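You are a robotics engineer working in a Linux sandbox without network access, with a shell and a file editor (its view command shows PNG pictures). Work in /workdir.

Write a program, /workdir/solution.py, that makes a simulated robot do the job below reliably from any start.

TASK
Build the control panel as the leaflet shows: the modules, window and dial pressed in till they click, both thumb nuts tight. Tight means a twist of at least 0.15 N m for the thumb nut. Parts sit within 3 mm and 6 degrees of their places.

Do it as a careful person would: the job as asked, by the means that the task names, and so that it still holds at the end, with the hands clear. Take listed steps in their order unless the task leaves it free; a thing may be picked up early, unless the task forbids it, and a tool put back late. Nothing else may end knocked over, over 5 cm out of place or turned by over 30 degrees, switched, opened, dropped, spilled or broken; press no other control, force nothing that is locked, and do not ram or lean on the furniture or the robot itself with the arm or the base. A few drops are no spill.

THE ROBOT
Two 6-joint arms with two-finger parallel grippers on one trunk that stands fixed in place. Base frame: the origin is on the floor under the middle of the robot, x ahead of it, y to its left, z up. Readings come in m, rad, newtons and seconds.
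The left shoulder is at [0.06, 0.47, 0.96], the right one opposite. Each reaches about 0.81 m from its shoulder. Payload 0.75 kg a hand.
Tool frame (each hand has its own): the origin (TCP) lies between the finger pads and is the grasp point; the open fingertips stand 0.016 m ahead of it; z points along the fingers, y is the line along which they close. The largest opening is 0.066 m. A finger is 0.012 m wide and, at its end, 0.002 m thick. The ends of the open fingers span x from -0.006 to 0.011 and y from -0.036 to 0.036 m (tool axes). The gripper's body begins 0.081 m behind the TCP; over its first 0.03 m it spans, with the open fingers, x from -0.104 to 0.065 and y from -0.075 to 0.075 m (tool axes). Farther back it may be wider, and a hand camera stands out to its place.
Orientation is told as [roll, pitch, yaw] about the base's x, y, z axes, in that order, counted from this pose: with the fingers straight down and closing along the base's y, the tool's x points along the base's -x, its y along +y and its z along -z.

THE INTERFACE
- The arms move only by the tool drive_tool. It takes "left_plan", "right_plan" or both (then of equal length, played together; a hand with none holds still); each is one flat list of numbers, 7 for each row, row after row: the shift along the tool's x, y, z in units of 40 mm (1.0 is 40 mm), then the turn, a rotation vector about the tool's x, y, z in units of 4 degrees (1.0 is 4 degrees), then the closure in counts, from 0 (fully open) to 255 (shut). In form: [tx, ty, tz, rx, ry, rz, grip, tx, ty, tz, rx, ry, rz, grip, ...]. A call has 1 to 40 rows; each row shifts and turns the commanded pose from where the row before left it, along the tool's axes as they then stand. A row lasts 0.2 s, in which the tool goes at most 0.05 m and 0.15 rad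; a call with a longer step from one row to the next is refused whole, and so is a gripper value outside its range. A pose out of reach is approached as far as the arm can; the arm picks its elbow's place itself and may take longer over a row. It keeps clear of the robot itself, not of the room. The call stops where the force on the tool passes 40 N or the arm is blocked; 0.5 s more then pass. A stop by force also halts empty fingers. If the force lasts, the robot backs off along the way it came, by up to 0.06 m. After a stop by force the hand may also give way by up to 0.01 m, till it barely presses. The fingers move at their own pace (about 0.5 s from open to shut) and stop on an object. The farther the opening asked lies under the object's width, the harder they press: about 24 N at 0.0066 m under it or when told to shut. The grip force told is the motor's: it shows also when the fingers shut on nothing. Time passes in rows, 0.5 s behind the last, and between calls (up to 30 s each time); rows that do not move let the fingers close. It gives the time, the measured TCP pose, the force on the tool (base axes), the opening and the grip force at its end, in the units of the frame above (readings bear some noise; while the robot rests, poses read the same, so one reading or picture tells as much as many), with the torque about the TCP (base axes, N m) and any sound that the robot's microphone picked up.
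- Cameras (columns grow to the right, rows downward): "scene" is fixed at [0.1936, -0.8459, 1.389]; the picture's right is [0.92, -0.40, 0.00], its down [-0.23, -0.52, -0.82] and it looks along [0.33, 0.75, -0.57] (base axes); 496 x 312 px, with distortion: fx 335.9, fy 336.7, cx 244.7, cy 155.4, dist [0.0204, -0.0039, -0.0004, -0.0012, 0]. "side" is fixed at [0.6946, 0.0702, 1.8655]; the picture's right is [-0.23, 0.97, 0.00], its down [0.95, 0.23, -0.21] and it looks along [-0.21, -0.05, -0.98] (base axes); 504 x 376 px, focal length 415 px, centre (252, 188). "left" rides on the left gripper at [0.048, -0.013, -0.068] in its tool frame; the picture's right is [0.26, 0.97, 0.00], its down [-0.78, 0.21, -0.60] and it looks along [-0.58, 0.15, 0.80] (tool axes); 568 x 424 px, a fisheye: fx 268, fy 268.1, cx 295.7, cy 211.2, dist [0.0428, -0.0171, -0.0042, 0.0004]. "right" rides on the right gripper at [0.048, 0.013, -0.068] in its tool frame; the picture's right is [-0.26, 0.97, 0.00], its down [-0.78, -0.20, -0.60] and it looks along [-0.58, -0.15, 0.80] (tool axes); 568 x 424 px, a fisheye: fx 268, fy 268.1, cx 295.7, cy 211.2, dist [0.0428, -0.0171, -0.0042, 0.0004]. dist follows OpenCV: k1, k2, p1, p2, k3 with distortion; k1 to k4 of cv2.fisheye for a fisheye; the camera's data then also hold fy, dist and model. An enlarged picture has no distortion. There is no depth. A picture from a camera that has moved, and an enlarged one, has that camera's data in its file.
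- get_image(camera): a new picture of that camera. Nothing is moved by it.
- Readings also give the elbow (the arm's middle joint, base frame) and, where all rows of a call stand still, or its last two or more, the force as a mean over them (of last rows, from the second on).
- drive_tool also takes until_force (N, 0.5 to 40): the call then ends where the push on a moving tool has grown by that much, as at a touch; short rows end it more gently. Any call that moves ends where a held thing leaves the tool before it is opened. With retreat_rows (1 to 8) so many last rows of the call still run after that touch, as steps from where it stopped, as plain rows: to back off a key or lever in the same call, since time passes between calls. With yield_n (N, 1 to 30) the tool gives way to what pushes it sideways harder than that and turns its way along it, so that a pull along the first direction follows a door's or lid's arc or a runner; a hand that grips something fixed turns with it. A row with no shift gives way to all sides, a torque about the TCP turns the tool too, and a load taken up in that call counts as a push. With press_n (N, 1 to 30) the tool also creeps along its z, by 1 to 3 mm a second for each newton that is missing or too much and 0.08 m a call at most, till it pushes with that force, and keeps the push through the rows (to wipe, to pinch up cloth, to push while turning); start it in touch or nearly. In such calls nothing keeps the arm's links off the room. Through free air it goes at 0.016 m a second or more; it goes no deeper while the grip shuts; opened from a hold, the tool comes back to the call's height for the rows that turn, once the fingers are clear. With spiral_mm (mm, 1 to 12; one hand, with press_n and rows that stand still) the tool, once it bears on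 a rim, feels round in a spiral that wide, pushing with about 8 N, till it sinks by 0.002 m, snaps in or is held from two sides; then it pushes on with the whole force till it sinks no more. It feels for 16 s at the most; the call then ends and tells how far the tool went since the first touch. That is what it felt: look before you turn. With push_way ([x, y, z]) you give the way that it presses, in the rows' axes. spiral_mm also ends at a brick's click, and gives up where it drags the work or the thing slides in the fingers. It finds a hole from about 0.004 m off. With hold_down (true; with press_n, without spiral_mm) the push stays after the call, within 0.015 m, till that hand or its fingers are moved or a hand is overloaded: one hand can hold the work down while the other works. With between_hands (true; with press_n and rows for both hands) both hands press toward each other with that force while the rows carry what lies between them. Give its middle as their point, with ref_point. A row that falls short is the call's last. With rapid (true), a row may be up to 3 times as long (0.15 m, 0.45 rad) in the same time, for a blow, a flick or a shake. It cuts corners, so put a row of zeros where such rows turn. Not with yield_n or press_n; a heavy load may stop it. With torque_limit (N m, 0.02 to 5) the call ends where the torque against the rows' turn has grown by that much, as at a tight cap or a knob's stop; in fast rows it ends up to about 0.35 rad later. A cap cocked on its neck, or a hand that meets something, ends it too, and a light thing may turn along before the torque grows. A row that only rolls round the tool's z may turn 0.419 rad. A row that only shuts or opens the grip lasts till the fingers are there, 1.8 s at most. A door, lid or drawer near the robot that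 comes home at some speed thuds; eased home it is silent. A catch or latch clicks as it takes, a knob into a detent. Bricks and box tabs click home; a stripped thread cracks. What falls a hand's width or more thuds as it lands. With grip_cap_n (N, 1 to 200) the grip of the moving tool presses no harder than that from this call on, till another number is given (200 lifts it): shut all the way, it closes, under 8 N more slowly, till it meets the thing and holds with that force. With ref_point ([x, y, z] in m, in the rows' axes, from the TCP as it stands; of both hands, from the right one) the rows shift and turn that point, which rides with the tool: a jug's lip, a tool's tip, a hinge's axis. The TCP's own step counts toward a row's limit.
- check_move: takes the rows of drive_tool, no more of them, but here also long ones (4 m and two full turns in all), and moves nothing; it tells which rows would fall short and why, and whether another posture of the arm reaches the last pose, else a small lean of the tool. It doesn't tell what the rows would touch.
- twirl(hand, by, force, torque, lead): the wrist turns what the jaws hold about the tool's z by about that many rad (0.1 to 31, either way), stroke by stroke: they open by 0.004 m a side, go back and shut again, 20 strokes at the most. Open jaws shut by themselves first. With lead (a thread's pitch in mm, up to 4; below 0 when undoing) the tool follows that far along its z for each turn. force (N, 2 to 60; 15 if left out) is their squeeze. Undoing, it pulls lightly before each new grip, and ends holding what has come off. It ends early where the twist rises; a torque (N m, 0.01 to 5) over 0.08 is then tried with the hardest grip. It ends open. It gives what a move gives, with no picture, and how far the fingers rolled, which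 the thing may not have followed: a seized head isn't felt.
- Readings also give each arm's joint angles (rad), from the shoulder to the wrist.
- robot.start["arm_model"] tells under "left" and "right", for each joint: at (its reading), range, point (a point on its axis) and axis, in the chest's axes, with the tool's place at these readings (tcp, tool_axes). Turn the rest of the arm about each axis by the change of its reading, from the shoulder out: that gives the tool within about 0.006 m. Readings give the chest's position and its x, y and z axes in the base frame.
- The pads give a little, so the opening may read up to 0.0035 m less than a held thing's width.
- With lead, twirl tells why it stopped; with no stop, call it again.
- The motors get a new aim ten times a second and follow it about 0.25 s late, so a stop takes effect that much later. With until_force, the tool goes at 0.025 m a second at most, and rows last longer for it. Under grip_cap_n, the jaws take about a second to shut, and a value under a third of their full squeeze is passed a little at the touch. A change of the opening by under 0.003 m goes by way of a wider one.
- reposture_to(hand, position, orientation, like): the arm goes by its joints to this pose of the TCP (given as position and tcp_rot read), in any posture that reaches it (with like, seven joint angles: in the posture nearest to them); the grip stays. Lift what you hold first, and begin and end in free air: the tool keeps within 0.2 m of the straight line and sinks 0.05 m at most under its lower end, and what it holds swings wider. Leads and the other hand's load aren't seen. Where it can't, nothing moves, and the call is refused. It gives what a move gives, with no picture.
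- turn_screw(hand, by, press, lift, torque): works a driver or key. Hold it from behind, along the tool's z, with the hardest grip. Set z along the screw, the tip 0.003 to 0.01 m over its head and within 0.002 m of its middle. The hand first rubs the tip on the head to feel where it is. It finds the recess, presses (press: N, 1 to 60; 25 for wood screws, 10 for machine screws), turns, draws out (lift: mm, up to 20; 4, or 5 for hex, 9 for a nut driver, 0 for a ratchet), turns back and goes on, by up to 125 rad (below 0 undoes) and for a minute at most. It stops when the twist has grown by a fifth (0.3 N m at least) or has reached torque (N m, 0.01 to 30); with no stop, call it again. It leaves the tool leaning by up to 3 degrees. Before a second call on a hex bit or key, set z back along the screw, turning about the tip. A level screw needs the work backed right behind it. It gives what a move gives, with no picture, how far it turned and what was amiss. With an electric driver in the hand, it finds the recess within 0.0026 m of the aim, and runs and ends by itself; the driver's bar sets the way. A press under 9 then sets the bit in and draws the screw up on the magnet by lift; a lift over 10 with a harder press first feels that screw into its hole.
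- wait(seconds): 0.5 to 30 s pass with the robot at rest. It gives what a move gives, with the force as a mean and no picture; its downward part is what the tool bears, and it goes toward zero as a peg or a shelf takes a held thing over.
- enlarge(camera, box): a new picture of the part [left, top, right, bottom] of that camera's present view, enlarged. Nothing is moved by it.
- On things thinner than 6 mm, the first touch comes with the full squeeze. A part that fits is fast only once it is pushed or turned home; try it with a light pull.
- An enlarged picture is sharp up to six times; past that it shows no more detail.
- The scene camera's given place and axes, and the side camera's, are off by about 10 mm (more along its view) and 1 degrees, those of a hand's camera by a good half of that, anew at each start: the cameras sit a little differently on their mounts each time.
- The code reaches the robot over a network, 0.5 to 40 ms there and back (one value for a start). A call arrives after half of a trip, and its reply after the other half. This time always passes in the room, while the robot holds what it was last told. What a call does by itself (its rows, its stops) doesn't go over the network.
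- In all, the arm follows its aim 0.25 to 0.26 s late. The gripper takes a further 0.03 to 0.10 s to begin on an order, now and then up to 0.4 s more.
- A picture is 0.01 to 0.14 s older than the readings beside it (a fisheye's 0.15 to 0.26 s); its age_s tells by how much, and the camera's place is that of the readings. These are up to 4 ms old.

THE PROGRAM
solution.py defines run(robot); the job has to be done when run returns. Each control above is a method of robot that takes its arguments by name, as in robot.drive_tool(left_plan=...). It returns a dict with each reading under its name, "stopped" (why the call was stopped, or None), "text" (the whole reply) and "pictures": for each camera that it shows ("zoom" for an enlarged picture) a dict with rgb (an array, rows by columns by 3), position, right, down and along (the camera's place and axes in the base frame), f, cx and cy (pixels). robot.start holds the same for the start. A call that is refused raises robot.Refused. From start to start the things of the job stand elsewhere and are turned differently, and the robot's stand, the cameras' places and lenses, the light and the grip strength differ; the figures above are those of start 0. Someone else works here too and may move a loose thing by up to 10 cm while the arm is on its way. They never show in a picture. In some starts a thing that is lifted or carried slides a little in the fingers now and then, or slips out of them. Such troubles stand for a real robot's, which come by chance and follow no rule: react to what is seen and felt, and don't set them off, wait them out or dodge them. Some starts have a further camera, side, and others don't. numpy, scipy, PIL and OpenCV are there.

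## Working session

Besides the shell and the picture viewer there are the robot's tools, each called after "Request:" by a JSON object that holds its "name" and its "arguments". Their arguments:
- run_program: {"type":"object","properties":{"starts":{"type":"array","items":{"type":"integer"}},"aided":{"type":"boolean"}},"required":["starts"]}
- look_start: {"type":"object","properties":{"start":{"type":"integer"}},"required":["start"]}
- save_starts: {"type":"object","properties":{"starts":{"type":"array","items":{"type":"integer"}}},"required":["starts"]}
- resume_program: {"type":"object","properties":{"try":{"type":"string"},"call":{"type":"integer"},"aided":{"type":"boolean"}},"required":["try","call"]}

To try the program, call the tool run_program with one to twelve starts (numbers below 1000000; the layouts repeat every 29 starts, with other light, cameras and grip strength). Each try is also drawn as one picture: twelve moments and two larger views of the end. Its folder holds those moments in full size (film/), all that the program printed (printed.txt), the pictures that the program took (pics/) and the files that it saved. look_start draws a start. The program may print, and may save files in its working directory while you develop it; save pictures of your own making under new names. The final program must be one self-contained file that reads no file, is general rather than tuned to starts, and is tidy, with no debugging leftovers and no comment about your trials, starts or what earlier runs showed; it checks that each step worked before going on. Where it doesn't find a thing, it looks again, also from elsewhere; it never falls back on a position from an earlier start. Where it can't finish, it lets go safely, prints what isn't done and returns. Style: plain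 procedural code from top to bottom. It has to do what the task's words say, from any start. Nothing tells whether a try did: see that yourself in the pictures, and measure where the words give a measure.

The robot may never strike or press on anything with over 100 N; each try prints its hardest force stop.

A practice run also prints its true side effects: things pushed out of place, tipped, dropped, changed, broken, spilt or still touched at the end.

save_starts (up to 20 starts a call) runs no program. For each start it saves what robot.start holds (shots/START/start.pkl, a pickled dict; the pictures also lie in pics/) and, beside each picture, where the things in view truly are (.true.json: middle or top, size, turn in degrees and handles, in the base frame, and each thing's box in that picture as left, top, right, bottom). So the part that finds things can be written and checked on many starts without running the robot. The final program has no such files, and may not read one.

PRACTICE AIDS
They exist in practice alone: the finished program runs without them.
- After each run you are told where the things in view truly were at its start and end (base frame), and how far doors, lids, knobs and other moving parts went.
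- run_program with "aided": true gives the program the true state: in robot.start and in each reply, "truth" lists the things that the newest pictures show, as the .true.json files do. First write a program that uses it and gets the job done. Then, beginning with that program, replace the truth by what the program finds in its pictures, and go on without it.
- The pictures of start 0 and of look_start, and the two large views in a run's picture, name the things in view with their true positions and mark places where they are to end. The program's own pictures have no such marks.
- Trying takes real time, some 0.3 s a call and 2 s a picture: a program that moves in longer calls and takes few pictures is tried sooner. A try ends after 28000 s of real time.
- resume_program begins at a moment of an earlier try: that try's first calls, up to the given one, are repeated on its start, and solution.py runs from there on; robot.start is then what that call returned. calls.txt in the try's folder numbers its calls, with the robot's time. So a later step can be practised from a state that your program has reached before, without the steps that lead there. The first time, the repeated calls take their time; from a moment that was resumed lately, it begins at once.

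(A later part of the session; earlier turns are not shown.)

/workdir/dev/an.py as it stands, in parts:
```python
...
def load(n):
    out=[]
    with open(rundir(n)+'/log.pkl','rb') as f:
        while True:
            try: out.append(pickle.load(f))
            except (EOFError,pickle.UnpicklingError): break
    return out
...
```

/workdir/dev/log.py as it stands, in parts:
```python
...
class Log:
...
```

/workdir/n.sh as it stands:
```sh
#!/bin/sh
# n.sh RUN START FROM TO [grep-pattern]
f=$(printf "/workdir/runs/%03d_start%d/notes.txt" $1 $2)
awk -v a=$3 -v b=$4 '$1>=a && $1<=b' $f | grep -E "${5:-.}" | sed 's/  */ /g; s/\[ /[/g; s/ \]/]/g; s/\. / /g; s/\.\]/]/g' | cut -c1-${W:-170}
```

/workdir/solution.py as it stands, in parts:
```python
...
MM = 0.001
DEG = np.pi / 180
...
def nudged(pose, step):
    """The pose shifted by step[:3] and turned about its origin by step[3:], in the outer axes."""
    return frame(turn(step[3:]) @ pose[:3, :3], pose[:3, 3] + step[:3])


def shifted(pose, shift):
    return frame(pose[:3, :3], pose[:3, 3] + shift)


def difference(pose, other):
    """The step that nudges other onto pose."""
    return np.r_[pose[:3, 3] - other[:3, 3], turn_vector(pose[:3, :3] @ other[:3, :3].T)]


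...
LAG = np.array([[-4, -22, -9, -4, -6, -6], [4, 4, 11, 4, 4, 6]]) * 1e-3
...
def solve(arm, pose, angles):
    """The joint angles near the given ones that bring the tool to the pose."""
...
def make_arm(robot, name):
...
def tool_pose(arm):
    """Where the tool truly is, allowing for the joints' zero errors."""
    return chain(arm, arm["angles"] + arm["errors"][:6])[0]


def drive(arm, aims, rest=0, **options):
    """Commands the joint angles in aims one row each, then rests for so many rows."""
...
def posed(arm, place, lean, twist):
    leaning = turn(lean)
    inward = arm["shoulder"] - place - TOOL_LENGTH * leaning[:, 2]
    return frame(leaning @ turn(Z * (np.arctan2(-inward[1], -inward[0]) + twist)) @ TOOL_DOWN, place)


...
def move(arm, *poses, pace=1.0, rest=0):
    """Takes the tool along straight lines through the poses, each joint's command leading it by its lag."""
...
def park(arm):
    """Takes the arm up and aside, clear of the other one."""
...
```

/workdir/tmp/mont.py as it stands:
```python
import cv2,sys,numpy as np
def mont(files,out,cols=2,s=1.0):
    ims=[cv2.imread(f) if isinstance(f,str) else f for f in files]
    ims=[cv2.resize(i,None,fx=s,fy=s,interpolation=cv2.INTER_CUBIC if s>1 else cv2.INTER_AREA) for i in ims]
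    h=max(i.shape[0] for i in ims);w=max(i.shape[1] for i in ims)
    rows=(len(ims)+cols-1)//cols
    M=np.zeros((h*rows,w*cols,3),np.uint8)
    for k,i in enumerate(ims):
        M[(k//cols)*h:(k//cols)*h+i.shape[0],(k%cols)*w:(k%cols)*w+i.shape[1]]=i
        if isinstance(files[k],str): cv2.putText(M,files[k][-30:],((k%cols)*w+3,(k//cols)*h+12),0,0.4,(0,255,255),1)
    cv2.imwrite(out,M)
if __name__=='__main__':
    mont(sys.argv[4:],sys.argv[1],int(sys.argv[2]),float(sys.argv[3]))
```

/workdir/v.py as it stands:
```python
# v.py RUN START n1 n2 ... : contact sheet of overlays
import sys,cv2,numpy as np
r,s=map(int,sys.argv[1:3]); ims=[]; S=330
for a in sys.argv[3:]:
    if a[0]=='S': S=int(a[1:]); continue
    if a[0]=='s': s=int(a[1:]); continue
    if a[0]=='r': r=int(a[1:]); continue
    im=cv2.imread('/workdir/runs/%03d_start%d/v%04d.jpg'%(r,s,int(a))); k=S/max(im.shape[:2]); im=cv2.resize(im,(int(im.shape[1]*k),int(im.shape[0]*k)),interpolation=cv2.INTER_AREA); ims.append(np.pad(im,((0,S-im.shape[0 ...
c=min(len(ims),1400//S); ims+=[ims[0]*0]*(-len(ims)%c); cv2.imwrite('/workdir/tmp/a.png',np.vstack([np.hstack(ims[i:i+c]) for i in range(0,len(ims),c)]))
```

```bash
cd /workdir && python3 - <<'E'
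import sys; sys.path.insert(0,'dev')
from an import *
L=load((18,6)); print([t for t in L[0][2]['truth'] if t['name']=='buzzer'])
E
python3 v.py 18 6 185 187 206 229 s3 107 130 s13 83; W=130 ./n.sh 18 6 360 412 | grep -v -E " gap | hover"; W=130 ./n.sh 18 6 597 660 | grep -v -E " gap | hover"
```

```text
[{'name': 'buzzer', 'centre': [0.369, 0.382, 0.756], 'size': [0.014, 0.014, 0.015], 'yaw': -101.0, 'tilt': 0, 'foot_top_z': [0.749, 0.764]}]
360 examine buzzer right 0.56 [2.2 -2.1 8.2] tilt 88.47 foot -4.88
360 GIVE UP the buzzer isn't found
360 STEP 4 coding plug 0 call 360 t=602 cpu=117
363 examine coding plug left 0.93 [-0.6 0.4 1.2] tilt 1.84 foot 2.18
363 plan left 2.76 lean 1.84 width 12.00 stretch 259.22
366 approach 0 [-2.5 2.4 -1.1 0.6 0.5 -0.2]
367 approach 1 [0.8 0.9 0.1 0.3 -0.4 -0.3]
372 hold 0.95 [-0.8 0.2 0.3 -1 0.6 -0.6]
372 seat cost 1000.00 detour 2.69
374 hold 0.89 [0.2 0 -0.2 -0.1 -0.7 0.3]
376 set down [8.8 -10.2 12.7 -2.5 -1.6 0.1]
380 STEP 4 coding plug 1 call 380 t=627 cpu=118
382 examine coding plug left 0.78 [18.3 0.2 -11.6] tilt 89.19 foot 7.29
384 examine coding plug left 0.92 [21.8 -2.6 -19.2] tilt 89.50 foot 0.10
386 examine coding plug left 0.89 [20.9 -1.2 -20.5] tilt 89.16 foot -1.27
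386 plan right 10.36 lean 50.84 width 18.00 stretch 585.48
390 TEXT right hand out of reach, approached as far as the arm can: row 2 (row 2: joint 2 at its end (1 is at the shoulder); short
390 approach 0 [2.8 -2.2 -20.5 -0.2 -0.1 -0.2]
390 TROUBLE something is in the way
392 STEP 4 coding plug 2 call 392 t=656 cpu=122
394 examine coding plug right 0.67 [0.7 -2.4 0.8] tilt 89.93 foot 0.64
396 examine coding plug right 0.84 [1.4 -2 -0.2] tilt 88.81 foot -0.46
396 plan right 9.35 lean 38.87 width 18.00 stretch 570.96
399 approach 0 [-0.4 -2.1 -21.6 0.4 -0.2 -0]
399 TROUBLE something is in the way
401 STEP 4 coding plug 3 call 401 t=675 cpu=127
403 examine coding plug right 0.89 [-0.9 -0.8 2.8] tilt 89.84 foot 0.79
405 examine coding plug right 0.86 [-0.6 -0.6 1.8] tilt 88.95 foot -0.26
407 examine coding plug right 0.83 [-0.9 -0.5 1.2] tilt 89.07 foot -0.73
407 plan right 10.85 lean 34.09 width 18.00 stretch 524.06
410 approach 0 [-1.9 0.8 -24.1 0.2 0 0.4]
410 TROUBLE something is in the way
412 GIVE UP the coding plug doesn't get into its seat
412 STEP 5 relay 0 call 412 t=695 cpu=129
597 panel 0.84 [-4 3 0.9 -0.3 -0.3 0.5]
597 seated? [-0.7 -0.3 0.6 0.3 4.3 0.3]
597 DONE relay False
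597 STEP 7 grey button 0 call 597 t=902 cpu=137
599 examine grey button left 0.77 [0.2 -0.8 -0.4] tilt 178.79 foot -1.17
601 examine grey button left 0.80 [0.7 -0.9 0.6] tilt 178.82 foot -0.25
601 plan left 17.63 lean 48.82 width 14.00 stretch 452.91
603 TROUBLE the grey button isn't where it was
605 STEP 7 grey button 1 call 605 t=918 cpu=139
607 examine grey button left 0.78 [-0.6 0.3 -1.1] tilt 178.76 foot -1.38
609 examine grey button left 0.82 [0 0.1 0.1] tilt 178.89 foot -0.17
609 plan left 18.36 lean 38.89 width 14.00 stretch 441.97
612 approach 0 [-2.3 2.3 -0.4 0.3 -0.1 -0.1]
613 approach 1 [-0.5 -0.1 -0.5 -0.1 -0.1 -0.2]
618 hold 0.84 [0.9 0.3 -0.2 -0.5 5.6 -4]
618 seat cost 1000.00 detour 16.32
620 hold 0.81 [0.6 -0.2 -1.5 2.9 -1.6 4.6]
622 set down [3.3 0 -0.7 -0.2 -0.6 0]
626 STEP 7 grey button 2 call 626 t=949 cpu=140
628 examine grey button left 0.56 [-11.2 0.3 15.6] tilt 97.37 foot 13.65
630 examine grey button left 0.53 [-0.8 2.6 2.1] tilt 82.86 foot 0.01
632 examine grey button left 0.51 [-8.8 4.2 13.2] tilt 103.13 foot 10.11
636 search grey button 2.10 [324.1 -29.9 759]
638 examine grey button left 0.45 [-2.9 7.8 -3.3] tilt 78.36 foot -3.06
640 examine grey button left 0.57 [2.2 0.5 -1.8] tilt 84.92 foot 0.06
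642 examine grey button left 0.73 [1.1 0.7 -5.4] tilt 87.00 foot -3.05
642 plan right 10.53 lean 27.00 width 14.00 stretch 554.38
646 approach 0 [0.6 -3.8 -22.8 0.3 -0.2 -0.2]
646 TROUBLE something is in the way
648 STEP 7 grey button 3 call 648 t=996 cpu=147
650 examine grey button right 0.43 [-0.6 -0.4 0.3] tilt 101.24 foot -2.23
652 examine grey button right 0.66 [0.4 -2 0.9] tilt 104.25 foot -2.25
654 examine grey button right 0.59 [-0.4 8.1 -11.3] tilt 97.72 foot -13.07
658 search grey button 2.17 [326.6 -30 755.3]
660 examine grey button right 0.56 [-0.6 -1.1 -1.3] tilt 85.66 foot -3.02
```

View /workdir/tmp/a.png

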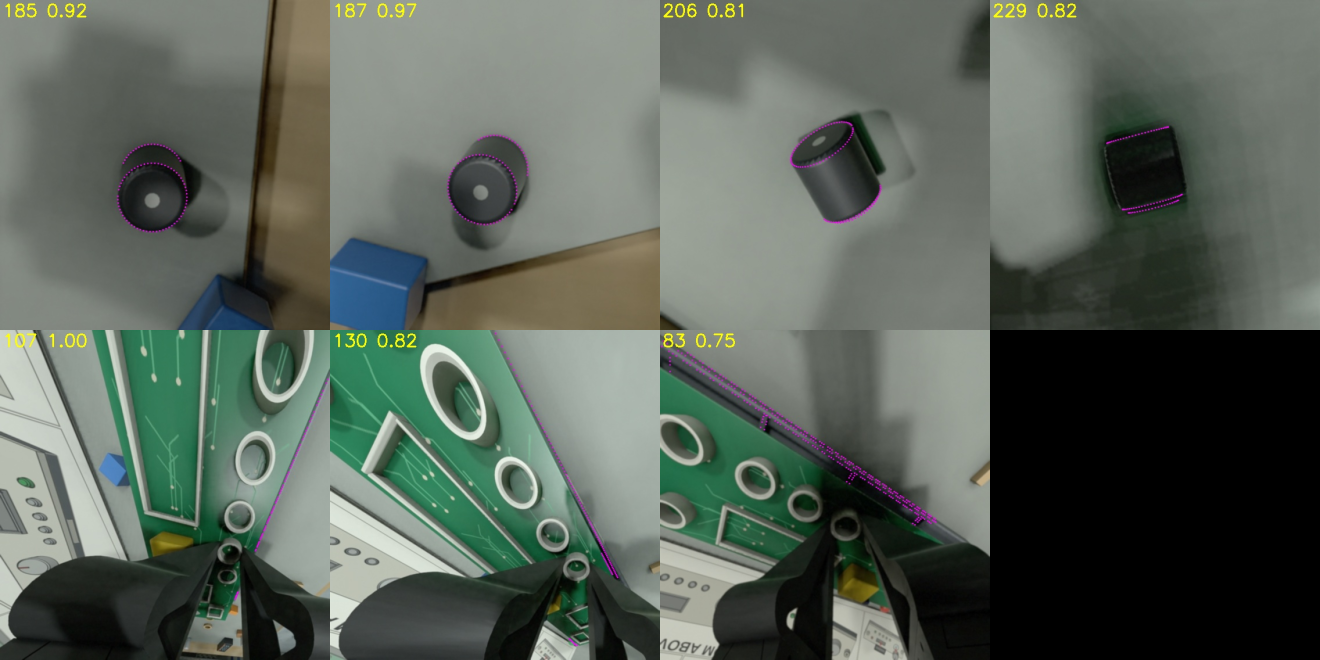

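```bash
cd /workdir && python3 - <<'E'
import sys; sys.path.insert(0,'dev')
from an import *
L=load((18,6)); print(L[0][2]['arm_model']['right']['range'], L[0][2]['chest position'])
for n in (376,390,399,410,646,214,154):
    k,kw,r=L[n]; h='left' if 'left_plan' in kw else 'right'
    print(n,h,r[h+'_position'],r[h+'_tcp_rot'],r[h+'_joint angles'],r[h+'_ft_force'],r[h+'_torque'],r[h+'_elbow'])
print([l for l in L[390][2]['text'].split('\n') if 'reach' in l])
E
./n.sh 18 6 0 3000 "approach|in the way" | grep -B1 "in the way" | grep approach | tr '\n' ';'
```

```text
[[-3.05433, 3.05433], [-1.81514, 1.22173], [0.0, 0.0], [0.03491, 3.10669], [-3.05433, 3.05433], [-1.8326, 2.19911], [-3.05433, 3.05433]] [0.0002, -0.0001, 0.9601]
390 approach 0 [2.8 -2.2 -20.5 -0.2 -0.1 -0.2];399 approach 0 [-0.4 -2.1 -21.6 0.4 -0.2 -0];410 approach 0 [-1.9 0.8 -24.1 0.2 0 0.4];646 approach 0 [0.6 -3.8 -22.8 0.3 -0.2 -0.2];1283 approach 0 [4.2 -1.8 -24.6 0.1 -0.4 -0.3];1559 approach 1 [-1 -1.7 -3.2 -0.1 0.7 -0.4];1752 approach 0 [-5.2 5.3 -24.1 0.2 0.8 0.4];1773 approach 0 [-0.7 7.6 -25.4 0.9 0.6 0.1];1798 approach 0 [1.7 13.6 -23.1 1.6 0 0.2];1907 approach 0 [-0.6 9.2 -24.3 1 0.1 -0.3];1916 approach 0 [-0.1 4.5 -25.1 0.9 0.3 -0.4];1925 approach 0 [0.8 6.7 -24.3 0.8 0.3 -0.4];1934 approach 0 [0.7 6.2 -24.1 1 0.1 -0.5];1941 approach 0 [2.2 8.4 -22.8 1 0.2 0.3];1948 approach 0 [0.6 8.1 -24.1 0.7 0.2 -0.1];1955 approach 0 [2 5.4 -22.1 0.9 0.1 -0.1];1962 approach 0 [3.5 9.4 -24.8 1.2 -0.3 0.1];Traceback (most recent call last):
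  File "<stdin>", line 5, in <module>
ValueError: too many values to unpack (expected 3)
```

View /workdir/runs/018_start6/film.png

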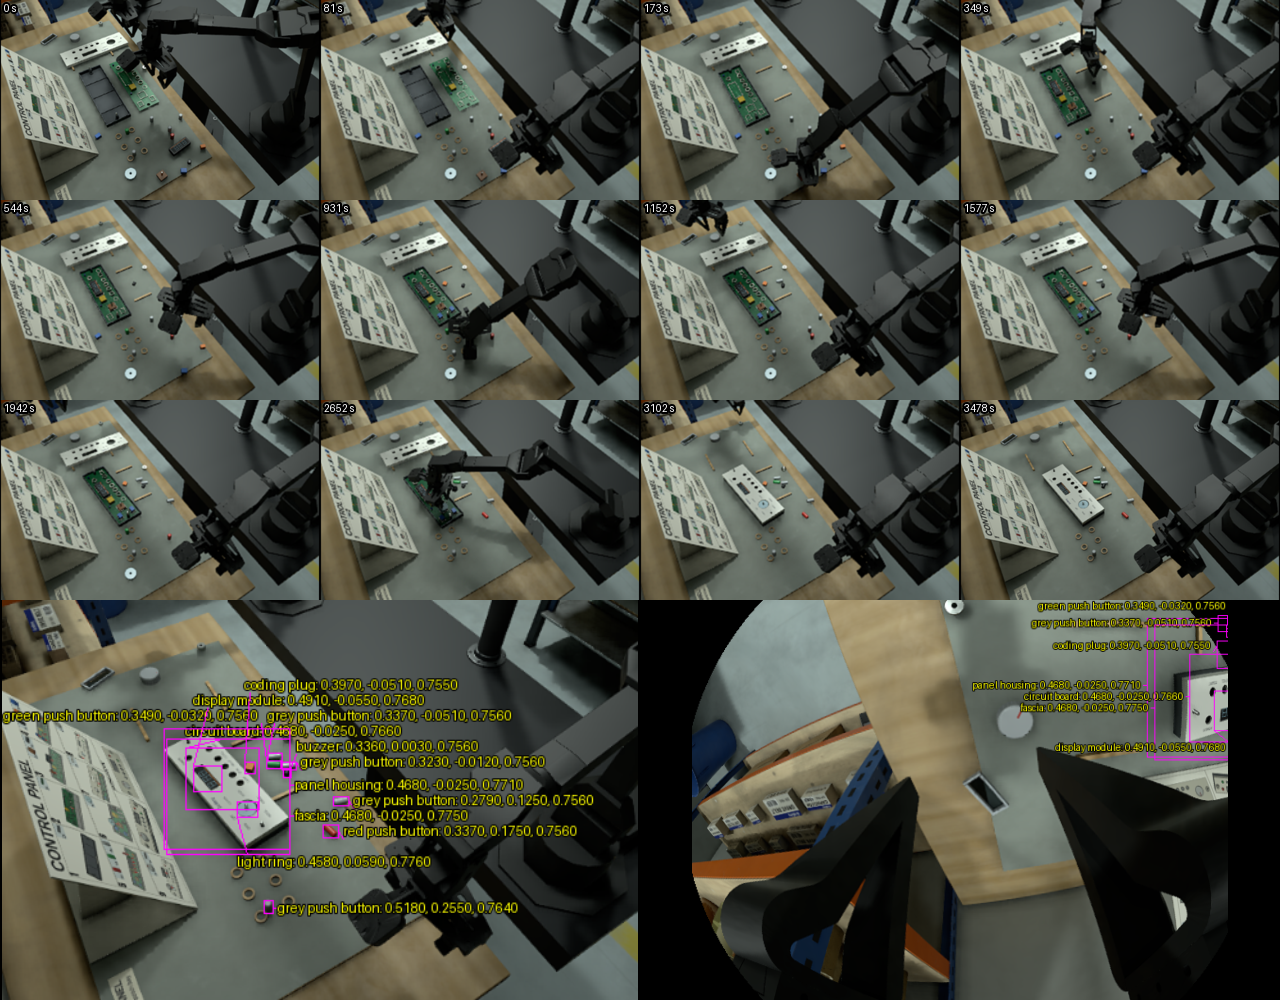

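```bash
cd /workdir && python3 - <<'E'
import sys; sys.path.insert(0,'dev')
from an import *
L=load((18,6))
for n,(k,kw,r,_) in enumerate(L):
    x=[l for l in r['text'].split('\n') if 'reach' in l or 'stopped' in l or 'heard' in l]
    if x or n in(375,376,389,399):
        h='left' if 'left_plan' in kw else 'right'
        if 'heard' in ''.join(x): print(n,r.get('heard'),end='; '); continue
        if k=='enlarge': continue
        print('\n',n,h,len(kw.get(h+'_plan',[]))//7,r[h+'_position'],r[h+'_joint angles'],r['stopped'] and r['stopped'][:20],[l[40:230] for l in x])
E
```

```text
113 snap; 166 snap; 
 375 left 2 [0.367, -0.0434, 0.7871] [1.011, 1.068, 0.0, 0.724, 0.066, 1.281, 0.613] None []

 376 left 3 [0.3702, -0.0466, 0.7865] [1.009, 1.072, 0.0, 0.723, 0.068, 1.258, 0.609] None []

 390 right 4 [0.384, -0.0325, 0.7911] [1.201, 1.225, 0.0, 0.656, -0.813, 1.684, 2.131] None ['ar as the arm can: row 2 (row 2: joint 2 at its end (1 is at the shoulder); short by 0.013 m and 0.017 rad)']

 399 right 5 [0.3859, -0.0308, 0.7852] [1.169, 1.119, 0.0, 0.815, -0.7, 1.522, -0.986] None []
484 snap; 491 pop; 521 snap; 522 pop; 550 snap; 557 pop; 582 snap; 589 pop; 
 760 left 21 [0.3509, 0.0915, 0.8002] [0.911, 0.449, 0.0, 2.065, 1.534, 0.012, -0.541] None ["r as the arm can: row 12 (row 12: the arm can't take that pose from this posture; short by 0.021 m and 0.122 rad)"]

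 766 left 6 [0.2979, 0.2097, 0.7822] [0.335, 0.579, 0.0, 2.354, 1.644, 1.002, -0.354] stopped in row 6 (le ['on the tool passed its limit at 49 N (the readings are from after the stop); the commanded pose is now the measured one']

 1304 right 6 [0.4489, 0.016, 0.8333] [0.59, 1.166, 0.0, 0.827, 1.297, 1.335, 1.182] stopped in row 4 (ri ['ar as the arm can: row 3 (row 3: joint 2 at its end (1 is at the shoulder); short by 0.005 m and 0.035 rad)', ' on the tool passed its limit at 40 N (the readings are from after the stop); the commanded pose is now the measured one']

 1487 left 4 [0.474, 0.0463, 0.8622] [0.784, 1.143, 0.0, 0.325, 0.042, 1.693, 0.01] stopped in row 4 (le ['on the tool passed its limit at 40 N (the readings are from after the stop); the commanded pose is now the measured one']
1515 pop; 1516 snap; 
 1542 right 20 [0.4429, -0.2401, 0.8266] [0.524, 0.475, 0.0, 1.714, 0.051, 0.894, 0.899] stopped in row 8 (ri ['thing left the tool; the commanded pose is now the measured one']

 1632 right 34 [0.2923, -0.1062, 0.821] [0.826, 0.876, 0.0, 1.168, 0.393, 1.724, -1.854] stopped in row 8 (ri ['thing left the tool; the commanded pose is now the measured one']

 1730 right 10 [0.3991, -0.5929, 0.8555] [-0.346, 0.22, 0.0, 2.014, -0.005, 0.906, -0.045] stopped in row 8 (ri [' on the tool passed its limit at 40 N (the readings are from after the stop); the commanded pose is now the measured one']

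 1731 right 6 [0.4066, -0.5979, 0.8443] [-0.34, 0.251, 0.0, 2.014, -0.031, 0.843, -0.045] stopped in row 5 (ri [' on the tool passed its limit at 40 N (the readings are from after the stop); the commanded pose is now the measured one']

 1732 right 6 [0.4085, -0.5997, 0.8394] [-0.337, 0.267, 0.0, 2.011, -0.051, 0.829, -0.033] stopped in row 5 (ri [' on the tool passed its limit at 40 N (the readings are from after the stop); the commanded pose is now the measured one']

 1752 right 4 [0.3151, -0.4641, 0.787] [0.552, 0.281, 0.0, 2.646, -1.445, 0.709, -0.634] None ["ar as the arm can: row 1 (row 1: the arm would meet the robot's body; short by 0.004 m and 0.017 rad)"]
```

```bash
cd /workdir && W=130 ./n.sh 18 6 1500 1740 "STEP|slid|TRUE|TROU|heard|seated|down|twirl|slide|plan"
```

```text
1515 TEXT heard: pop
1515 slid [-0.7 0.7 -0] [0.3 1.4 -7 5.6 5.2 -0.1] [-13.7 14.3 1.9]
1516 TEXT heard: snap
1516 slid [-0.7 0.7 -0] [-5.3 7.1 -20.3 6.2 6.1 0.1] [18 -19.8 -3.4]
1517 slid [-0.7 0.7 -0] [-3.9 6.3 -22 1.6 1.5 0.2] [-5.7 4.8 -2.9]
1518 down [-3.4 6.4 0.7 1.9 1.6 0.2] [-2.3 1.6 4.3]
1519 TRUE light ring [-85.3 1.9] foot 21.00 yaw 209.00 tilt 1 housing [0.472, -0.018] -84.00
1524 TRUE light ring [-85.3 1.9] foot 22.00 yaw 209.00 tilt 0 housing [0.472, -0.018] -84.00
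1524 STEP 13 light ring 2 call 1524 t=2651 cpu=410
1527 seated? [0.6 0.3 0.2 -0.2 0.4 0]
1527 STEP 14 fascia 0 call 1527 t=2653 cpu=411
1530 plan right 1.99 lean 5.18 width 59.30 stretch 387.47
1542 TROUBLE stopped in row 8 (right hand): the held thing left the tool; the commanded pose is now the measured one
1543 STEP 14 fascia 1 call 1543 t=2676 cpu=413
1555 plan right 3.63 lean 20.07 width 19.30 stretch 511.28
1559 TROUBLE something is in the way
1561 STEP 14 fascia 2 call 1561 t=2714 cpu=423
1563 plan right 4.70 lean 0.25 width 59.30 stretch 403.55
1581 slid [-1 -0.1 0] [-8.6 -10.7 1.9 0.1 5.9 -0.1] [12.2 14.7 8]
1582 slid [-1 -0.1 0] [-8.7 -10.9 -0 -0.5 6.6 0.1] [10.6 11 8.3]
1583 slid [-1 -0.1 0] [-3.1 -4.2 -8.1 -0.3 0.5 0.7] [-12.9 -15.9 4.7]
1584 down [-2.9 -4 6.9 -0 0.2 0.6] [-1.4 0.9 11]
1585 TRUE fascia [-1.1 -0.9] foot 20.00 yaw 0.00 tilt 5 housing [0.471, -0.024] -84.00
1590 TRUE fascia [0.1 1] foot 20.00 yaw 0.00 tilt 0 housing [0.471, -0.024] -84.00
1590 STEP 14 fascia 3 call 1590 t=2749 cpu=425
1592 seated? [-1.7 -5.9 3.3 1.7 -2 0.5]
1592 plan right 1.81 lean 10.01 width 59.30 stretch 556.33
1607 slid [-1 -0.1 0] [1 3 1.3 -0.4 6.5 0.3] [-6.9 -6.4 4.6]
1608 slid [-1 -0.1 0] [-3.5 -0.6 -2.2 -0.3 6.8 -0.1] [5.6 2.7 1.5]
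1609 slid [-1 -0.1 0] [-2.3 -0.4 -13.6 -0.1 0.3 0.2] [8.1 8.2 0.2]
1610 down [-2.1 0.6 1.4 0.1 0.3 0.3] [3.8 3 3.9]
1611 TRUE fascia [-1 0.1] foot 20.00 yaw 0.00 tilt 1 housing [0.468, -0.025] -83.00
1616 TRUE fascia [0 0] foot 20.00 yaw 0.00 tilt 0 housing [0.468, -0.025] -83.00
1616 STEP 15 thumb nut 0 call 1616 t=2779 cpu=427
1622 plan right 22.92 lean 49.68 width 22.40 stretch 573.77
1632 TROUBLE stopped in row 8 (right hand): the held thing left the tool; the commanded pose is now the measured one
1633 STEP 15 thumb nut 1 call 1633 t=2811 cpu=430
1730 TROUBLE stopped in row 8 (right hand): the force on the tool passed its limit at 40 N (the readings are from after the stop);
1730 STEP 15 thumb nut 2 call 1730 t=3011 cpu=463
1731 TROUBLE stopped in row 5 (right hand): the force on the tool passed its limit at 40 N (the readings are from after the stop);
1731 STEP 15 thumb nut 3 call 1731 t=3013 cpu=464
1732 TROUBLE stopped in row 5 (right hand): the force on the tool passed its limit at 40 N (the readings are from after the stop);
1732 STEP 16 thumb nut 0 call 1732 t=3015 cpu=464
```

```bash
cd /workdir
cat > dev/e11.py <<'E'


def run(robot):
    robot=Log(robot); R,L=[make_arm(robot,n) for n in('right','left')]; rng=np.random.default_rng(0); park(L); park(R); out=[]
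    R['grip']=200
    for span in (.40,.47,.53,.565,.585):
      for rep in range(2):
        a=rng.uniform(.0,.5); o=np.array([np.cos(a),np.sin(a),0]); t=np.cross(Z,o); lean=rng.uniform(0,12)*DEG
        P=posed(R,R['shoulder']+(span+.2*np.sin(lean))*o-.135*Z,lean*np.cross(-Z,o),rng.uniform(-1.5,1.5))
        for mode in ('V','S','T','I'):
          for way,k in {'V':((-1,0),(-1,4),(1,0),(1,4)),'S':((1,0),),'T':((1,0),),'I':((-1,0),)}[mode]:
            move(R,shifted(P,rng.normal(0,.02,3)*[1,1,0]-.02*o+.04*Z),shifted(P,.02*Z),rest=1)
            d={'V':16*Z,'S':14*Z-12*o,'T':14*Z-12*o+8*t,'I':2*Z+9*o}[mode]*MM; c=np.zeros(6); ms=[]
            for it in range(3):
                A=nudged(P,c); move(R,shifted(A,d),shifted(A,.4*d),A,rest=1); m=difference(P,tool_pose(R)); c+=m*(.9,.6,.6)[it]; ms.append([m[:3]@o,m[:3]@t,m[2],*m[3:]])
            S=tool_pose(R); q=R['angles'].copy(); lag=R['lag'].copy(); l0=lag.copy()
            for part in ((1.5,3),(4.5,6,6)):
                aims=[]
                for s in part:
                    T=shifted(S,way*s*MM*o); b,q=q,solve(R,T,q); lag=np.clip(lag+k*(q-b),np.minimum(LAG[0],l0),np.maximum(LAG[1],l0)); aims.append(q+lag)
                drive(R,aims); m=difference(tool_pose(R),T); ms.append([m[:3]@o,m[:3]@t,m[2],*m[3:]])
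            out.append((span,mode,way,k,np.array(ms)/U,l0))
            pickle.dump(out,open('out.pkl','wb'))
E
cat src/*.py dev/log.py dev/e11.py > solution.py
```

```text
(no output)
```

Request:
{"name": "run_program", "arguments": {"starts": [3,28], "aided": true}}

```text
start 3: the program crashed; ended at 116 s after 87 calls; force stops 1, the hardest at 46 N; side effects: none; picture: runs/019_start3/film.png
truly, at the start (base frame, m): panel housing middle [0.527, 0.202, 0.771], turned -90.0 degrees; circuit board middle [0.392, 0.206, 0.767], turned -90.0 degrees; grey push button middle [0.313, 0.589, 0.764], turned -159.0 degrees; grey push button middle [0.306, 0.548, 0.764], turned -28.0 degrees; grey push button middle [0.31, 0.372, 0.764], turned 176.0 degrees; grey push button middle [0.55, 0.624, 0.764], turned -59.0 degrees; green push button middle [0.606, 0.376, 0.764], turned -121.0 degrees; red push button middle [0.334, 0.509, 0.764], turned -179.0 degrees; light ring middle [0.575, 0.539, 0.754], turned -87.0 degrees; fascia middle [0.494, -0.046, 0.764], turned 0.0 degrees; display module middle [0.429, 0.621, 0.758], turned 82.0 degrees; selector switch middle [0.398, 0.525, 0.767], turned 101.0 degrees; relay middle [0.617, 0.201, 0.757], turned 49.0 degrees; relay middle [0.545, 0.435, 0.757], turned -136.0 degrees; coding plug middle [0.454, 0.402, 0.757], turned 165.0 degrees; buzzer middle [0.311, 0.416, 0.756], turned 149.0 degrees
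truly, at the end (base frame, m): panel housing middle [0.527, 0.202, 0.771], turned -90.0 degrees; circuit board middle [0.392, 0.206, 0.767], turned -90.0 degrees; grey push button middle [0.313, 0.589, 0.764], turned -159.0 degrees; grey push button middle [0.306, 0.548, 0.764], turned -28.0 degrees; grey push button middle [0.31, 0.372, 0.764], turned 176.0 degrees; grey push button middle [0.55, 0.624, 0.764], turned -59.0 degrees; green push button middle [0.606, 0.376, 0.764], turned -121.0 degrees; red push button middle [0.334, 0.509, 0.764], turned -179.0 degrees; light ring middle [0.575, 0.539, 0.754], turned -87.0 degrees; fascia middle [0.494, -0.046, 0.764], turned 0.0 degrees; display module middle [0.429, 0.621, 0.758], turned 82.0 degrees; selector switch middle [0.398, 0.525, 0.767], turned 101.0 degrees; relay middle [0.617, 0.201, 0.757], turned 49.0 degrees; relay middle [0.545, 0.435, 0.757], turned -136.0 degrees; coding plug middle [0.454, 0.402, 0.757], turned 165.0 degrees; buzzer middle [0.311, 0.416, 0.756], turned 149.0 degrees
Traceback (most recent call last):
  File "solution.py", line 1864, in run
    move(R,shifted(P,rng.normal(0,.02,3)*[1,1,0]-.02*o+.04*Z),shifted(P,.02*Z),rest=1)
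    ~~~~^^^^^^^^^^^^^^^^^^^^^^^^^^^^^^^^^^^^^^^^^^^^^^^^^^^^^^^^^^^^^^^^^^^^^^^^^^^^^^
  File "solution.py", line 766, in move
    raise RuntimeError(reply["stopped"])
RuntimeError: stopped in row 8 (right hand): the force on the tool passed its limit at 46 N (the readings are from after the stop); the commanded pose is now the measured one

start 28: the program crashed; ended at 119 s after 87 calls; force stops 1, the hardest at 47 N; side effects: none; picture: runs/019_start28/film.png
truly, at the start (base frame, m): panel housing middle [0.564, 0.178, 0.771], turned -89.0 degrees; circuit board middle [0.429, 0.181, 0.767], turned -89.0 degrees; grey push button middle [0.636, 0.395, 0.764], turned 13.0 degrees; grey push button middle [0.636, 0.548, 0.764], turned -19.0 degrees; grey push button middle [0.627, 0.445, 0.764], turned -99.0 degrees; grey push button middle [0.622, 0.476, 0.764], turned 45.0 degrees; green push button middle [0.497, 0.406, 0.764], turned -126.0 degrees; red push button middle [0.64, 0.301, 0.764], turned 58.0 degrees; light ring middle [0.441, 0.373, 0.754], turned -57.0 degrees; fascia middle [0.533, -0.07, 0.764], turned 1.0 degrees; display module middle [0.405, 0.613, 0.758], turned 39.0 degrees; selector switch middle [0.565, 0.601, 0.767], turned 139.0 degrees; relay middle [0.525, 0.466, 0.757], turned -115.0 degrees; relay middle [0.645, 0.26, 0.757], turned -107.0 degrees; coding plug middle [0.38, 0.406, 0.757], turned -22.0 degrees; buzzer middle [0.521, 0.617, 0.756], turned -9.0 degrees
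truly, at the end (base frame, m): panel housing middle [0.564, 0.178, 0.771], turned -89.0 degrees; circuit board middle [0.429, 0.181, 0.767], turned -89.0 degrees; grey push button middle [0.636, 0.395, 0.764], turned 13.0 degrees; grey push button middle [0.636, 0.548, 0.764], turned -19.0 degrees; grey push button middle [0.627, 0.445, 0.764], turned -99.0 degrees; grey push button middle [0.622, 0.476, 0.764], turned 45.0 degrees; green push button middle [0.497, 0.406, 0.764], turned -126.0 degrees; red push button middle [0.64, 0.301, 0.764], turned 58.0 degrees; light ring middle [0.441, 0.373, 0.754], turned -57.0 degrees; fascia middle [0.533, -0.07, 0.764], turned 1.0 degrees; display module middle [0.405, 0.613, 0.758], turned 39.0 degrees; selector switch middle [0.565, 0.601, 0.767], turned 139.0 degrees; relay middle [0.525, 0.466, 0.757], turned -115.0 degrees; relay middle [0.645, 0.26, 0.757], turned -107.0 degrees; coding plug middle [0.38, 0.406, 0.757], turned -22.0 degrees; buzzer middle [0.521, 0.617, 0.756], turned -9.0 degrees
Traceback (most recent call last):
  File "solution.py", line 1864, in run
    move(R,shifted(P,rng.normal(0,.02,3)*[1,1,0]-.02*o+.04*Z),shifted(P,.02*Z),rest=1)
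    ~~~~^^^^^^^^^^^^^^^^^^^^^^^^^^^^^^^^^^^^^^^^^^^^^^^^^^^^^^^^^^^^^^^^^^^^^^^^^^^^^^
  File "solution.py", line 766, in move
    raise RuntimeError(reply["stopped"])
RuntimeError: stopped in row 10 (right hand): the force on the tool passed its limit at 47 N (the readings are from after the stop); the commanded pose is now the measured one
```

```bash
cd /workdir && python3 - <<'E'
import pickle,glob,numpy as np
np.set_printoptions(precision=1,suppress=True,linewidth=200)
for f in sorted(glob.glob('runs/019_*/out.pkl')):
    O=pickle.load(open(f,'rb')); print(f,len(O))
    for mode in 'VSTI':
        A=np.array([o[4] for o in O if o[1]==mode]); l=np.array([o[5] for o in O if o[1]==mode])*1e3
        print(mode,'first mean',A[:,0,:3].mean(0),'sd',A[:,0,:3].std(0),'2nd',np.sqrt((A[:,1,:3]**2).mean(0)),'3rd',np.sqrt((A[:,2]**2).mean(0)),'lag',l.mean(0),l.std(0))
    for key in dict.fromkeys(o[1:4] for o in O):
        A=np.array([o[4] for o in O if o[1:4]==key]); print(key,'r',A[:,4,0],'z',A[:,4,2],'zmid',A[:,3,2].mean().round(1))
E
```

```text
runs/019_start28/out.pkl 14
V first mean [ 1.6 -2.7  0.2] sd [0.9 0.9 0.5] 2nd [1.5 1.3 1.2] 3rd [1.5 0.9 0.5 0.1 0.2 0.1] lag [  2.   10.    1.7 -27.1   1.9  20.1] [4.3 3.7 4.8 2.9 3.4 3.8]
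S first mean [-0.4 -2.3 -2.2] sd [0.9 0.7 0. ] 2nd [0.6 1.  0.7] 3rd [0.4 1.1 0.5 0.1 0.1 0.2] lag [  4.3  11.2 -11.6 -26.1  -2.1  24.3] [0.3 4.1 4.6 3.8 2.8 3.7]
T first mean [-1.1 -2.6 -1.8] sd [1.  0.3 0.6] 2nd [0.5 0.3 0.4] 3rd [0.2 0.8 1.8 0.1 0.2 0.1] lag [  0.7  12.9  -9.5 -26.9  -6.5  19.1] [1.9 2.7 2.7 0.9 1.2 1.4]
I first mean [-0.2 -2.1 -3.2] sd [0.4 1.7 1.3] 2nd [0.5 1.  0.3] 3rd [0.6 0.2 0.7 0.1 0.2 0.4] lag [  5.7  -8.9   1.  -25.2   1.5  25.4] [2.  1.4 0.9 1.  1.2 1.2]
('V', -1, 0) r [-2.2 -3. ] z [-6.3 -6.8] zmid -2.8
('V', -1, 4) r [-0.5  0.6] z [2.6 1.7] zmid 1.9
('V', 1, 0) r [-5.  -4.1] z [-3.9 -3.3] zmid -2.5
('V', 1, 4) r [-1.2 -1.3] z [-3.  -2.1] zmid -1.6
('S', 1, 0) r [-0.1  1.7] z [-0.3 -0.5] zmid -1.1
('T', 1, 0) r [0.6 1.2] z [-1.5 -0.6] zmid -1.1
('I', -1, 0) r [-0.   0.5] z [-0.5 -0.7] zmid -0.6
runs/019_start3/out.pkl 14
V first mean [ 2.2 -2.7 -0.2] sd [0.9 0.6 0.8] 2nd [0.7 0.5 1.5] 3rd [0.9 1.3 0.9 0.1 0.1 0.2] lag [  3.4  13.8  -5.7 -26.5   6.9  18. ] [2.4 2.1 3.2 2.5 4.9 2. ]
S first mean [-1.1 -2.8 -2.3] sd [0.2 0.4 0.1] 2nd [0.6 0.5 0.3] 3rd [0.5 0.6 1.2 0.1 0.2 0. ] lag [  1.3   7.   -9.4 -25.4  -0.8  17.2] [3.5 0.2 3.1 0.3 2.7 0.1]
T first mean [ 0.1 -2.3 -3.2] sd [0.5 0.5 0.1] 2nd [0.7 0.9 1.6] 3rd [0.7 0.6 0.1 0.1 0.2 0.1] lag [  0.4  10.7 -12.7 -24.5   0.5  19.9] [0.2 1.5 3.7 0.3 4.9 0.3]
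I first mean [ 1.  -1.9 -2.7] sd [0.5 1.6 0.1] 2nd [0.3 0.4 1.1] 3rd [0.5 1.4 0.1 0.1 0.2 0.1] lag [  0.7 -12.7   2.4 -24.3  -0.1  18. ] [4.3 0.5 2.2 0.1 3.7 2.7]
('V', -1, 0) r [-0.9 -1.9] z [-4.7 -5.9] zmid -2.7
('V', -1, 4) r [-2.1  0. ] z [2.7 2.3] zmid -0.4
('V', 1, 0) r [-3.9 -4. ] z [-3.3 -2.8] zmid -2.8
('V', 1, 4) r [-2.5 -2.4] z [-1.7 -3.7] zmid -2.6
('S', 1, 0) r [0.5 0.8] z [1.4 0.4] zmid 0.2
('T', 1, 0) r [0.8 0.5] z [ 0.1 -0.4] zmid -0.5
('I', -1, 0) r [-0.  -0.4] z [-0.  -0.6] zmid -0.3
```

```bash
cd /workdir && python3 - <<'E'
import sys; sys.path.insert(0,'dev')
from an import *
L=load((19,3))
for n in (0,86,87):
    k,kw,r,_=L[n]; h='right'
    print(n,r['time'],r[h+'_position'],r[h+'_tcp_rot'],r[h+'_joint angles'],r[h+'_ft_force'],r[h+'_torque'])
print(np.array(kw['right_plan']).reshape(-1,7).round(2))
L=load((18,6))
for n in (1727,1728,1729,1730,1731,1486,1487):
    k,kw,r,_=L[n]; h='right' if n>1500 else 'left'
    if k!='enlarge': print(n,r['time'],r[h+'_position'],r[h+'_tcp_rot'],r[h+'_joint angles'],r[h+'_ft_force'],r[h+'_torque'])
print(np.array(L[1730][1]['right_plan']).reshape(-1,7).round(2))
import pickle
for s in (0,1,2,3,4,5): 
    r=pickle.load(open('shots/%d/start.pkl'%s,'rb')); print(r['left_tcp_rot'],r['right_tcp_rot'],r['left_joint angles'],r['right_joint angles'])
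E
ls runs/019_start3/film | tail -3
```

```text
0 0.0 [0.3509, 0.0146, 0.9575] [-0.014, 0.011, 0.009] [1.03, 0.925, 0.0, 0.431, 0.002, 1.805, 1.021] [1.2, 2.0, 0.3] [-0.02, -0.02, 0.04]
86 114.5 [0.4501, -0.3438, 0.8243] [-0.079, -0.005, 1.801] [0.312, 0.375, 0.0, 1.897, -0.002, 0.791, -1.489] [8.9, 2.6, -3.0] [-0.03, 0.13, 0.01]
87 116.5 [0.4825, -0.3844, 0.8516] [-0.071, -0.082, 1.185] [0.187, 0.363, 0.0, 1.806, 0.038, 0.867, -1.019] [-1.8, 0.0, 4.7] [0.12, -0.97, -0.49]
[[  0.45  -0.29  -0.28   0.39  -0.14   1.99 200.  ]
 [  0.4   -0.23  -0.13   0.2    0.05   1.86 200.  ]
 [  0.37  -0.28  -0.13   0.21   0.03   1.85 200.  ]
 [  0.33  -0.31  -0.08   0.16   0.01   1.84 200.  ]
 [  0.29  -0.33  -0.03   0.09  -0.01   1.85 200.  ]
 [  0.25  -0.35   0.02   0.03   0.     1.84 200.  ]
 [  0.19  -0.42  -0.08   0.16  -0.07   1.79 200.  ]
 [ -0.32  -0.38   0.34  -0.    -0.    -0.04 200.  ]
 [ -0.32  -0.38   0.34  -0.    -0.    -0.04 200.  ]
 [  0.     0.     0.     0.     0.     0.   200.  ]]
1727 3001.2 [0.4017, -0.4722, 0.9749] [-0.019, -0.028, 0.014] [0.005, -0.035, 0.0, 1.902, -0.019, 1.248, -0.003] [5.9, -0.1, -0.1] [0.02, 0.08, 0.06]
1729 3009.8 [0.4013, -0.4721, 0.975] [-0.019, -0.028, 0.014] [0.005, -0.037, 0.0, 1.904, -0.019, 1.246, -0.003] [5.1, -0.5, -0.4] [0.02, 0.0, 0.09]
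1730 3011.9 [0.3991, -0.5929, 0.8555] [-0.003, -0.004, -0.298] [-0.346, 0.22, 0.0, 2.014, -0.005, 0.906, -0.045] [6.0, -1.4, -3.4] [0.01, -0.09, 0.09]
1731 3013.4 [0.4066, -0.5979, 0.8443] [-0.026, -0.033, -0.276] [-0.34, 0.251, 0.0, 2.014, -0.031, 0.843, -0.045] [4.7, -1.0, -2.6] [-0.07, 0.0, 0.02]
1487 2608.6 [0.474, 0.0463, 0.8622] [-0.042, 0.018, -0.777] [0.784, 1.143, 0.0, 0.325, 0.042, 1.693, 0.01] [-9.6, 9.7, 5.4] [0.06, 0.07, 0.01]
[[-0.1   0.08  0.17 -0.32  0.15 -0.27  0.  ]
 [ 0.07 -0.8   0.83  0.07  0.28  1.35  0.  ]
 [ 0.03 -0.74  0.61  0.05  0.04  1.24  0.  ]
 [-0.03 -0.73  0.61  0.05  0.04  1.23  0.  ]
 [-0.1  -0.72  0.61  0.05  0.03  1.19  0.  ]
 [-0.28 -0.72  0.55  0.05 -0.15  1.15  0.  ]
 [-0.29 -0.7   0.58  0.06 -0.1   1.1   0.  ]
 [-0.   -0.   -0.   -0.    0.   -0.    0.  ]
 [ 0.    0.    0.    0.    0.    0.    0.  ]
 [ 0.    0.    0.    0.    0.    0.    0.  ]]
[0.016, 0.016, -0.003] [-0.017, 0.009, 0.005] [0.726, 0.206, 0.0, 1.473, -0.002, 1.485, 0.721] [1.065, 0.339, 0.0, 1.134, 0.0, 1.689, 1.059]
[0.014, 0.014, -0.001] [-0.017, 0.009, 0.005] [0.881, 0.159, 0.0, 1.475, 0.002, 1.527, 0.878] [1.066, 0.363, 0.0, 1.019, 0.0, 1.778, 1.061]
[0.012, 0.017, 0.0] [-0.019, 0.016, 0.009] [0.6, 0.056, 0.0, 1.566, 0.0, 1.543, 0.599] [0.969, 0.585, 0.0, 0.92, 0.002, 1.663, 0.958]
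[0.005, 0.019, -0.002] [-0.014, 0.011, 0.009] [0.246, -0.072, 0.0, 1.737, 0.0, 1.496, 0.243] [1.03, 0.925, 0.0, 0.431, 0.002, 1.805, 1.021]
[0.014, 0.017, -0.002] [-0.017, 0.012, 0.009] [0.698, 0.103, 0.0, 1.613, 0.002, 1.449, 0.695] [1.072, 0.401, 0.0, 1.005, 0.003, 1.758, 1.065]
[0.012, 0.016, -0.002] [-0.02, 0.014, 0.005] [0.695, 0.084, 0.0, 1.47, 0.0, 1.609, 0.693] [0.925, 0.38, 0.0, 1.248, 0.0, 1.538, 0.918]
09_100s.png
10_105s.png
11_116s.png
```

```bash
cd /workdir && python3 - <<'E'
import sys; sys.path.insert(0,'dev')
from an import *
L=load((18,6))
for n in (1731,1732): print(np.array(L[n][1]['right_plan']).reshape(-1,7).round(2))
print(np.array(L[1487][1]['left_plan']).reshape(-1,7).round(2)); print([ (r['left_position'],r['left_joint angles']) for k,kw,r,_ in L[1483:1487] if k!='enlarge'])
for n in (1733,1734,1735): 
    k,kw,r,_=L[n]
    if k!='enlarge': print(n,list(kw),r['right_position'],r['right_joint angles'],r['right_ft_force'],r['right_torque'])
D=[]
for run in ((18,6),(19,3),(18,3),(18,13)):
  for k,kw,r,_ in load(run):
    if k=='drive_tool':
        h='left' if 'left_plan' in kw else 'right'
        if r[h+'_position'][2]>.815: D.append([*r[h+'_joint angles'],np.linalg.norm(r[h+'_ft_force']),np.linalg.norm(r[h+'_torque'])])
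D=np.array(D)
for j in (3,5,6):
    e=np.percentile(D[:,j],np.linspace(0,100,9)); print(j,[('%.1f: %.0f %.0f %.1f'%(a,np.percentile(D[(D[:,j]>=a)&(D[:,j]<=b),7],80),D[(D[:,j]>=a)&(D[:,j]<=b),7].max(),D[(D[:,j]>=a)&(D[:,j]<=b),8].max())) for a,b in zip(e,e[1:])])
print(D[np.argsort(-D[:,7])[:8]].round(2))
E
./n.sh 18 6 1725 1736; ./n.sh 18 6 1480 1488
```

```text
[[-0.    0.   -0.    0.   -0.   -0.    0.  ]
 [-0.11 -0.82  0.32  0.27 -0.2   1.45  0.  ]
 [-0.19 -0.75  0.29  0.22 -0.23  1.32  0.  ]
 [ 0.   -0.   -0.   -0.    0.   -0.    0.  ]
 [ 0.    0.    0.    0.    0.    0.    0.  ]
 [ 0.    0.    0.    0.    0.    0.    0.  ]]
[[-0.   -0.    0.    0.    0.   -0.    0.  ]
 [ 0.01 -0.78  0.19  0.12 -0.    1.59  0.  ]
 [-0.06 -0.73  0.16  0.09  0.03  1.47  0.  ]
 [ 0.   -0.   -0.   -0.    0.   -0.    0.  ]
 [ 0.    0.    0.    0.    0.    0.    0.  ]
 [ 0.    0.    0.    0.    0.    0.    0.  ]]
[[  0.05   0.2    0.04   0.06   1.66   0.15 255.  ]
 [ -0.1    0.01   0.23  -0.    -0.14  -0.02 255.  ]
 [ -0.03   0.01   0.16   0.    -0.    -0.01 255.  ]
 [  0.     0.     0.     0.     0.     0.   255.  ]]
[([0.46, 0.0501, 0.8293], [0.796, 0.97, 0.0, 0.773, 0.038, 1.382, 0.014])]
1733 ['right_plan'] [0.326, -0.4846, 0.8373] [-0.031, -0.009, 0.0, 2.421, -0.047, 0.682, 0.024] [8.5, -1.3, -2.1] [0.05, 0.1, 0.03]
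1735 ['right_plan'] [0.3078, -0.4734, 0.8387] [0.014, -0.169, 0.0, 2.635, -0.087, 0.412, -1.129] [7.1, -0.4, -3.4] [0.01, -0.09, -0.06]
3 ['0.3: 19 21 0.6', '0.9: 17 20 0.3', '1.1: 15 19 0.4', '1.3: 14 16 0.3', '1.6: 11 14 1.1', '1.9: 10 12 0.2', '1.9: 10 12 0.3', '2.1: 9 11 0.3']
5 ['0.1: 10 13 0.3', '0.7: 10 15 0.3', '0.8: 13 16 1.1', '1.0: 16 21 0.4', '1.2: 12 20 0.2', '1.3: 16 21 0.6', '1.4: 18 21 0.2', '1.5: 18 21 0.2']
6 ['-2.3: 12 19 0.3', '-1.2: 14 20 1.1', '-0.4: 17 21 0.2', '-0.0: 12 21 0.2', '0.0: 17 21 0.2', '0.4: 16 20 0.2', '1.0: 15 20 0.6', '1.2: 15 20 0.3']
[[ 1.01  0.87  0.    0.91  0.05  1.18 -0.05 21.11  0.2 ]
 [ 0.58  0.68  0.    0.8  -0.04  1.67  0.07 20.95  0.19]
 [ 0.8   0.97  0.    0.77  0.04  1.38  0.01 20.8   0.15]
 [ 1.06  0.86  0.    0.9   0.05  1.34 -0.05 20.69  0.16]
 [ 0.97  0.66  0.    0.97 -0.05  1.53 -0.79 20.4   0.2 ]
 [ 0.74  0.71  0.    0.78 -0.04  1.48  1.27 20.16  0.13]
 [ 0.98  0.66  0.    0.83 -0.03  1.72  1.52 20.13  0.17]
 [ 1.08  0.7   0.    0.82 -0.04  1.69  0.85 20.1   0.15]]
1726 examine thumb nut left 0.83 [-18.4 7 18.7] tilt 90.83 foot 20.19
1728 examine thumb nut left 0.92 [-8.3 14.7 20.5] tilt 112.69 foot 20.19
1728 search thumb nut 2.04 [374.7 -640.8 754.3]
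1730 TEXT stopped in row 8 (right hand): the force on the tool passed its limit at 40 N (the readings are from after the stop); the commanded pose is now the measured one
1730 TROUBLE stopped in row 8 (right hand): the force on the tool passed its limit at 40 N (the readings are from after the stop); the commanded pose is now the me
1730 STEP 15 thumb nut 2 call 1730 t=3011 cpu=463
1731 TEXT stopped in row 5 (right hand): the force on the tool passed its limit at 40 N (the readings are from after the stop); the commanded pose is now the measured one
1731 TROUBLE stopped in row 5 (right hand): the force on the tool passed its limit at 40 N (the readings are from after the stop); the commanded pose is now the me
1731 STEP 15 thumb nut 3 call 1731 t=3013 cpu=464
1732 TEXT stopped in row 5 (right hand): the force on the tool passed its limit at 40 N (the readings are from after the stop); the commanded pose is now the measured one
1732 TROUBLE stopped in row 5 (right hand): the force on the tool passed its limit at 40 N (the readings are from after the stop); the commanded pose is now the me
1732 GIVE UP the thumb nut doesn't get into its seat
1732 STEP 16 thumb nut 0 call 1732 t=3015 cpu=464
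1734 examine thumb nut right 0.68 [-0 -0.3 1.5] tilt 0.73 foot 1.08
1736 examine thumb nut right 0.82 [3.8 2.5 0.8] tilt 137.99 foot -5.15
1483 hold 0.69 [-2 0.1 -0.7 0 0 -3.7]
1483 hold 0.70 [-2 0.1 -0.7 0 0 -3.2]
1483 seat cost 0.00 detour 2.61
1485 hold 0.84 [-0.1 0.2 -0 -0.2 0.4 -0.1]
1486 panel 0.69 [3.2 4.8 -0.7 0.4 -0.2 0.2]
1487 TEXT stopped in row 4 (left hand): the force on the tool passed its limit at 40 N (the readings are from after the stop); the commanded pose is now the measured one
1487 TROUBLE stopped in row 4 (left hand): the force on the tool passed its limit at 40 N (the readings are from after the stop); the commanded pose is now the mea
```

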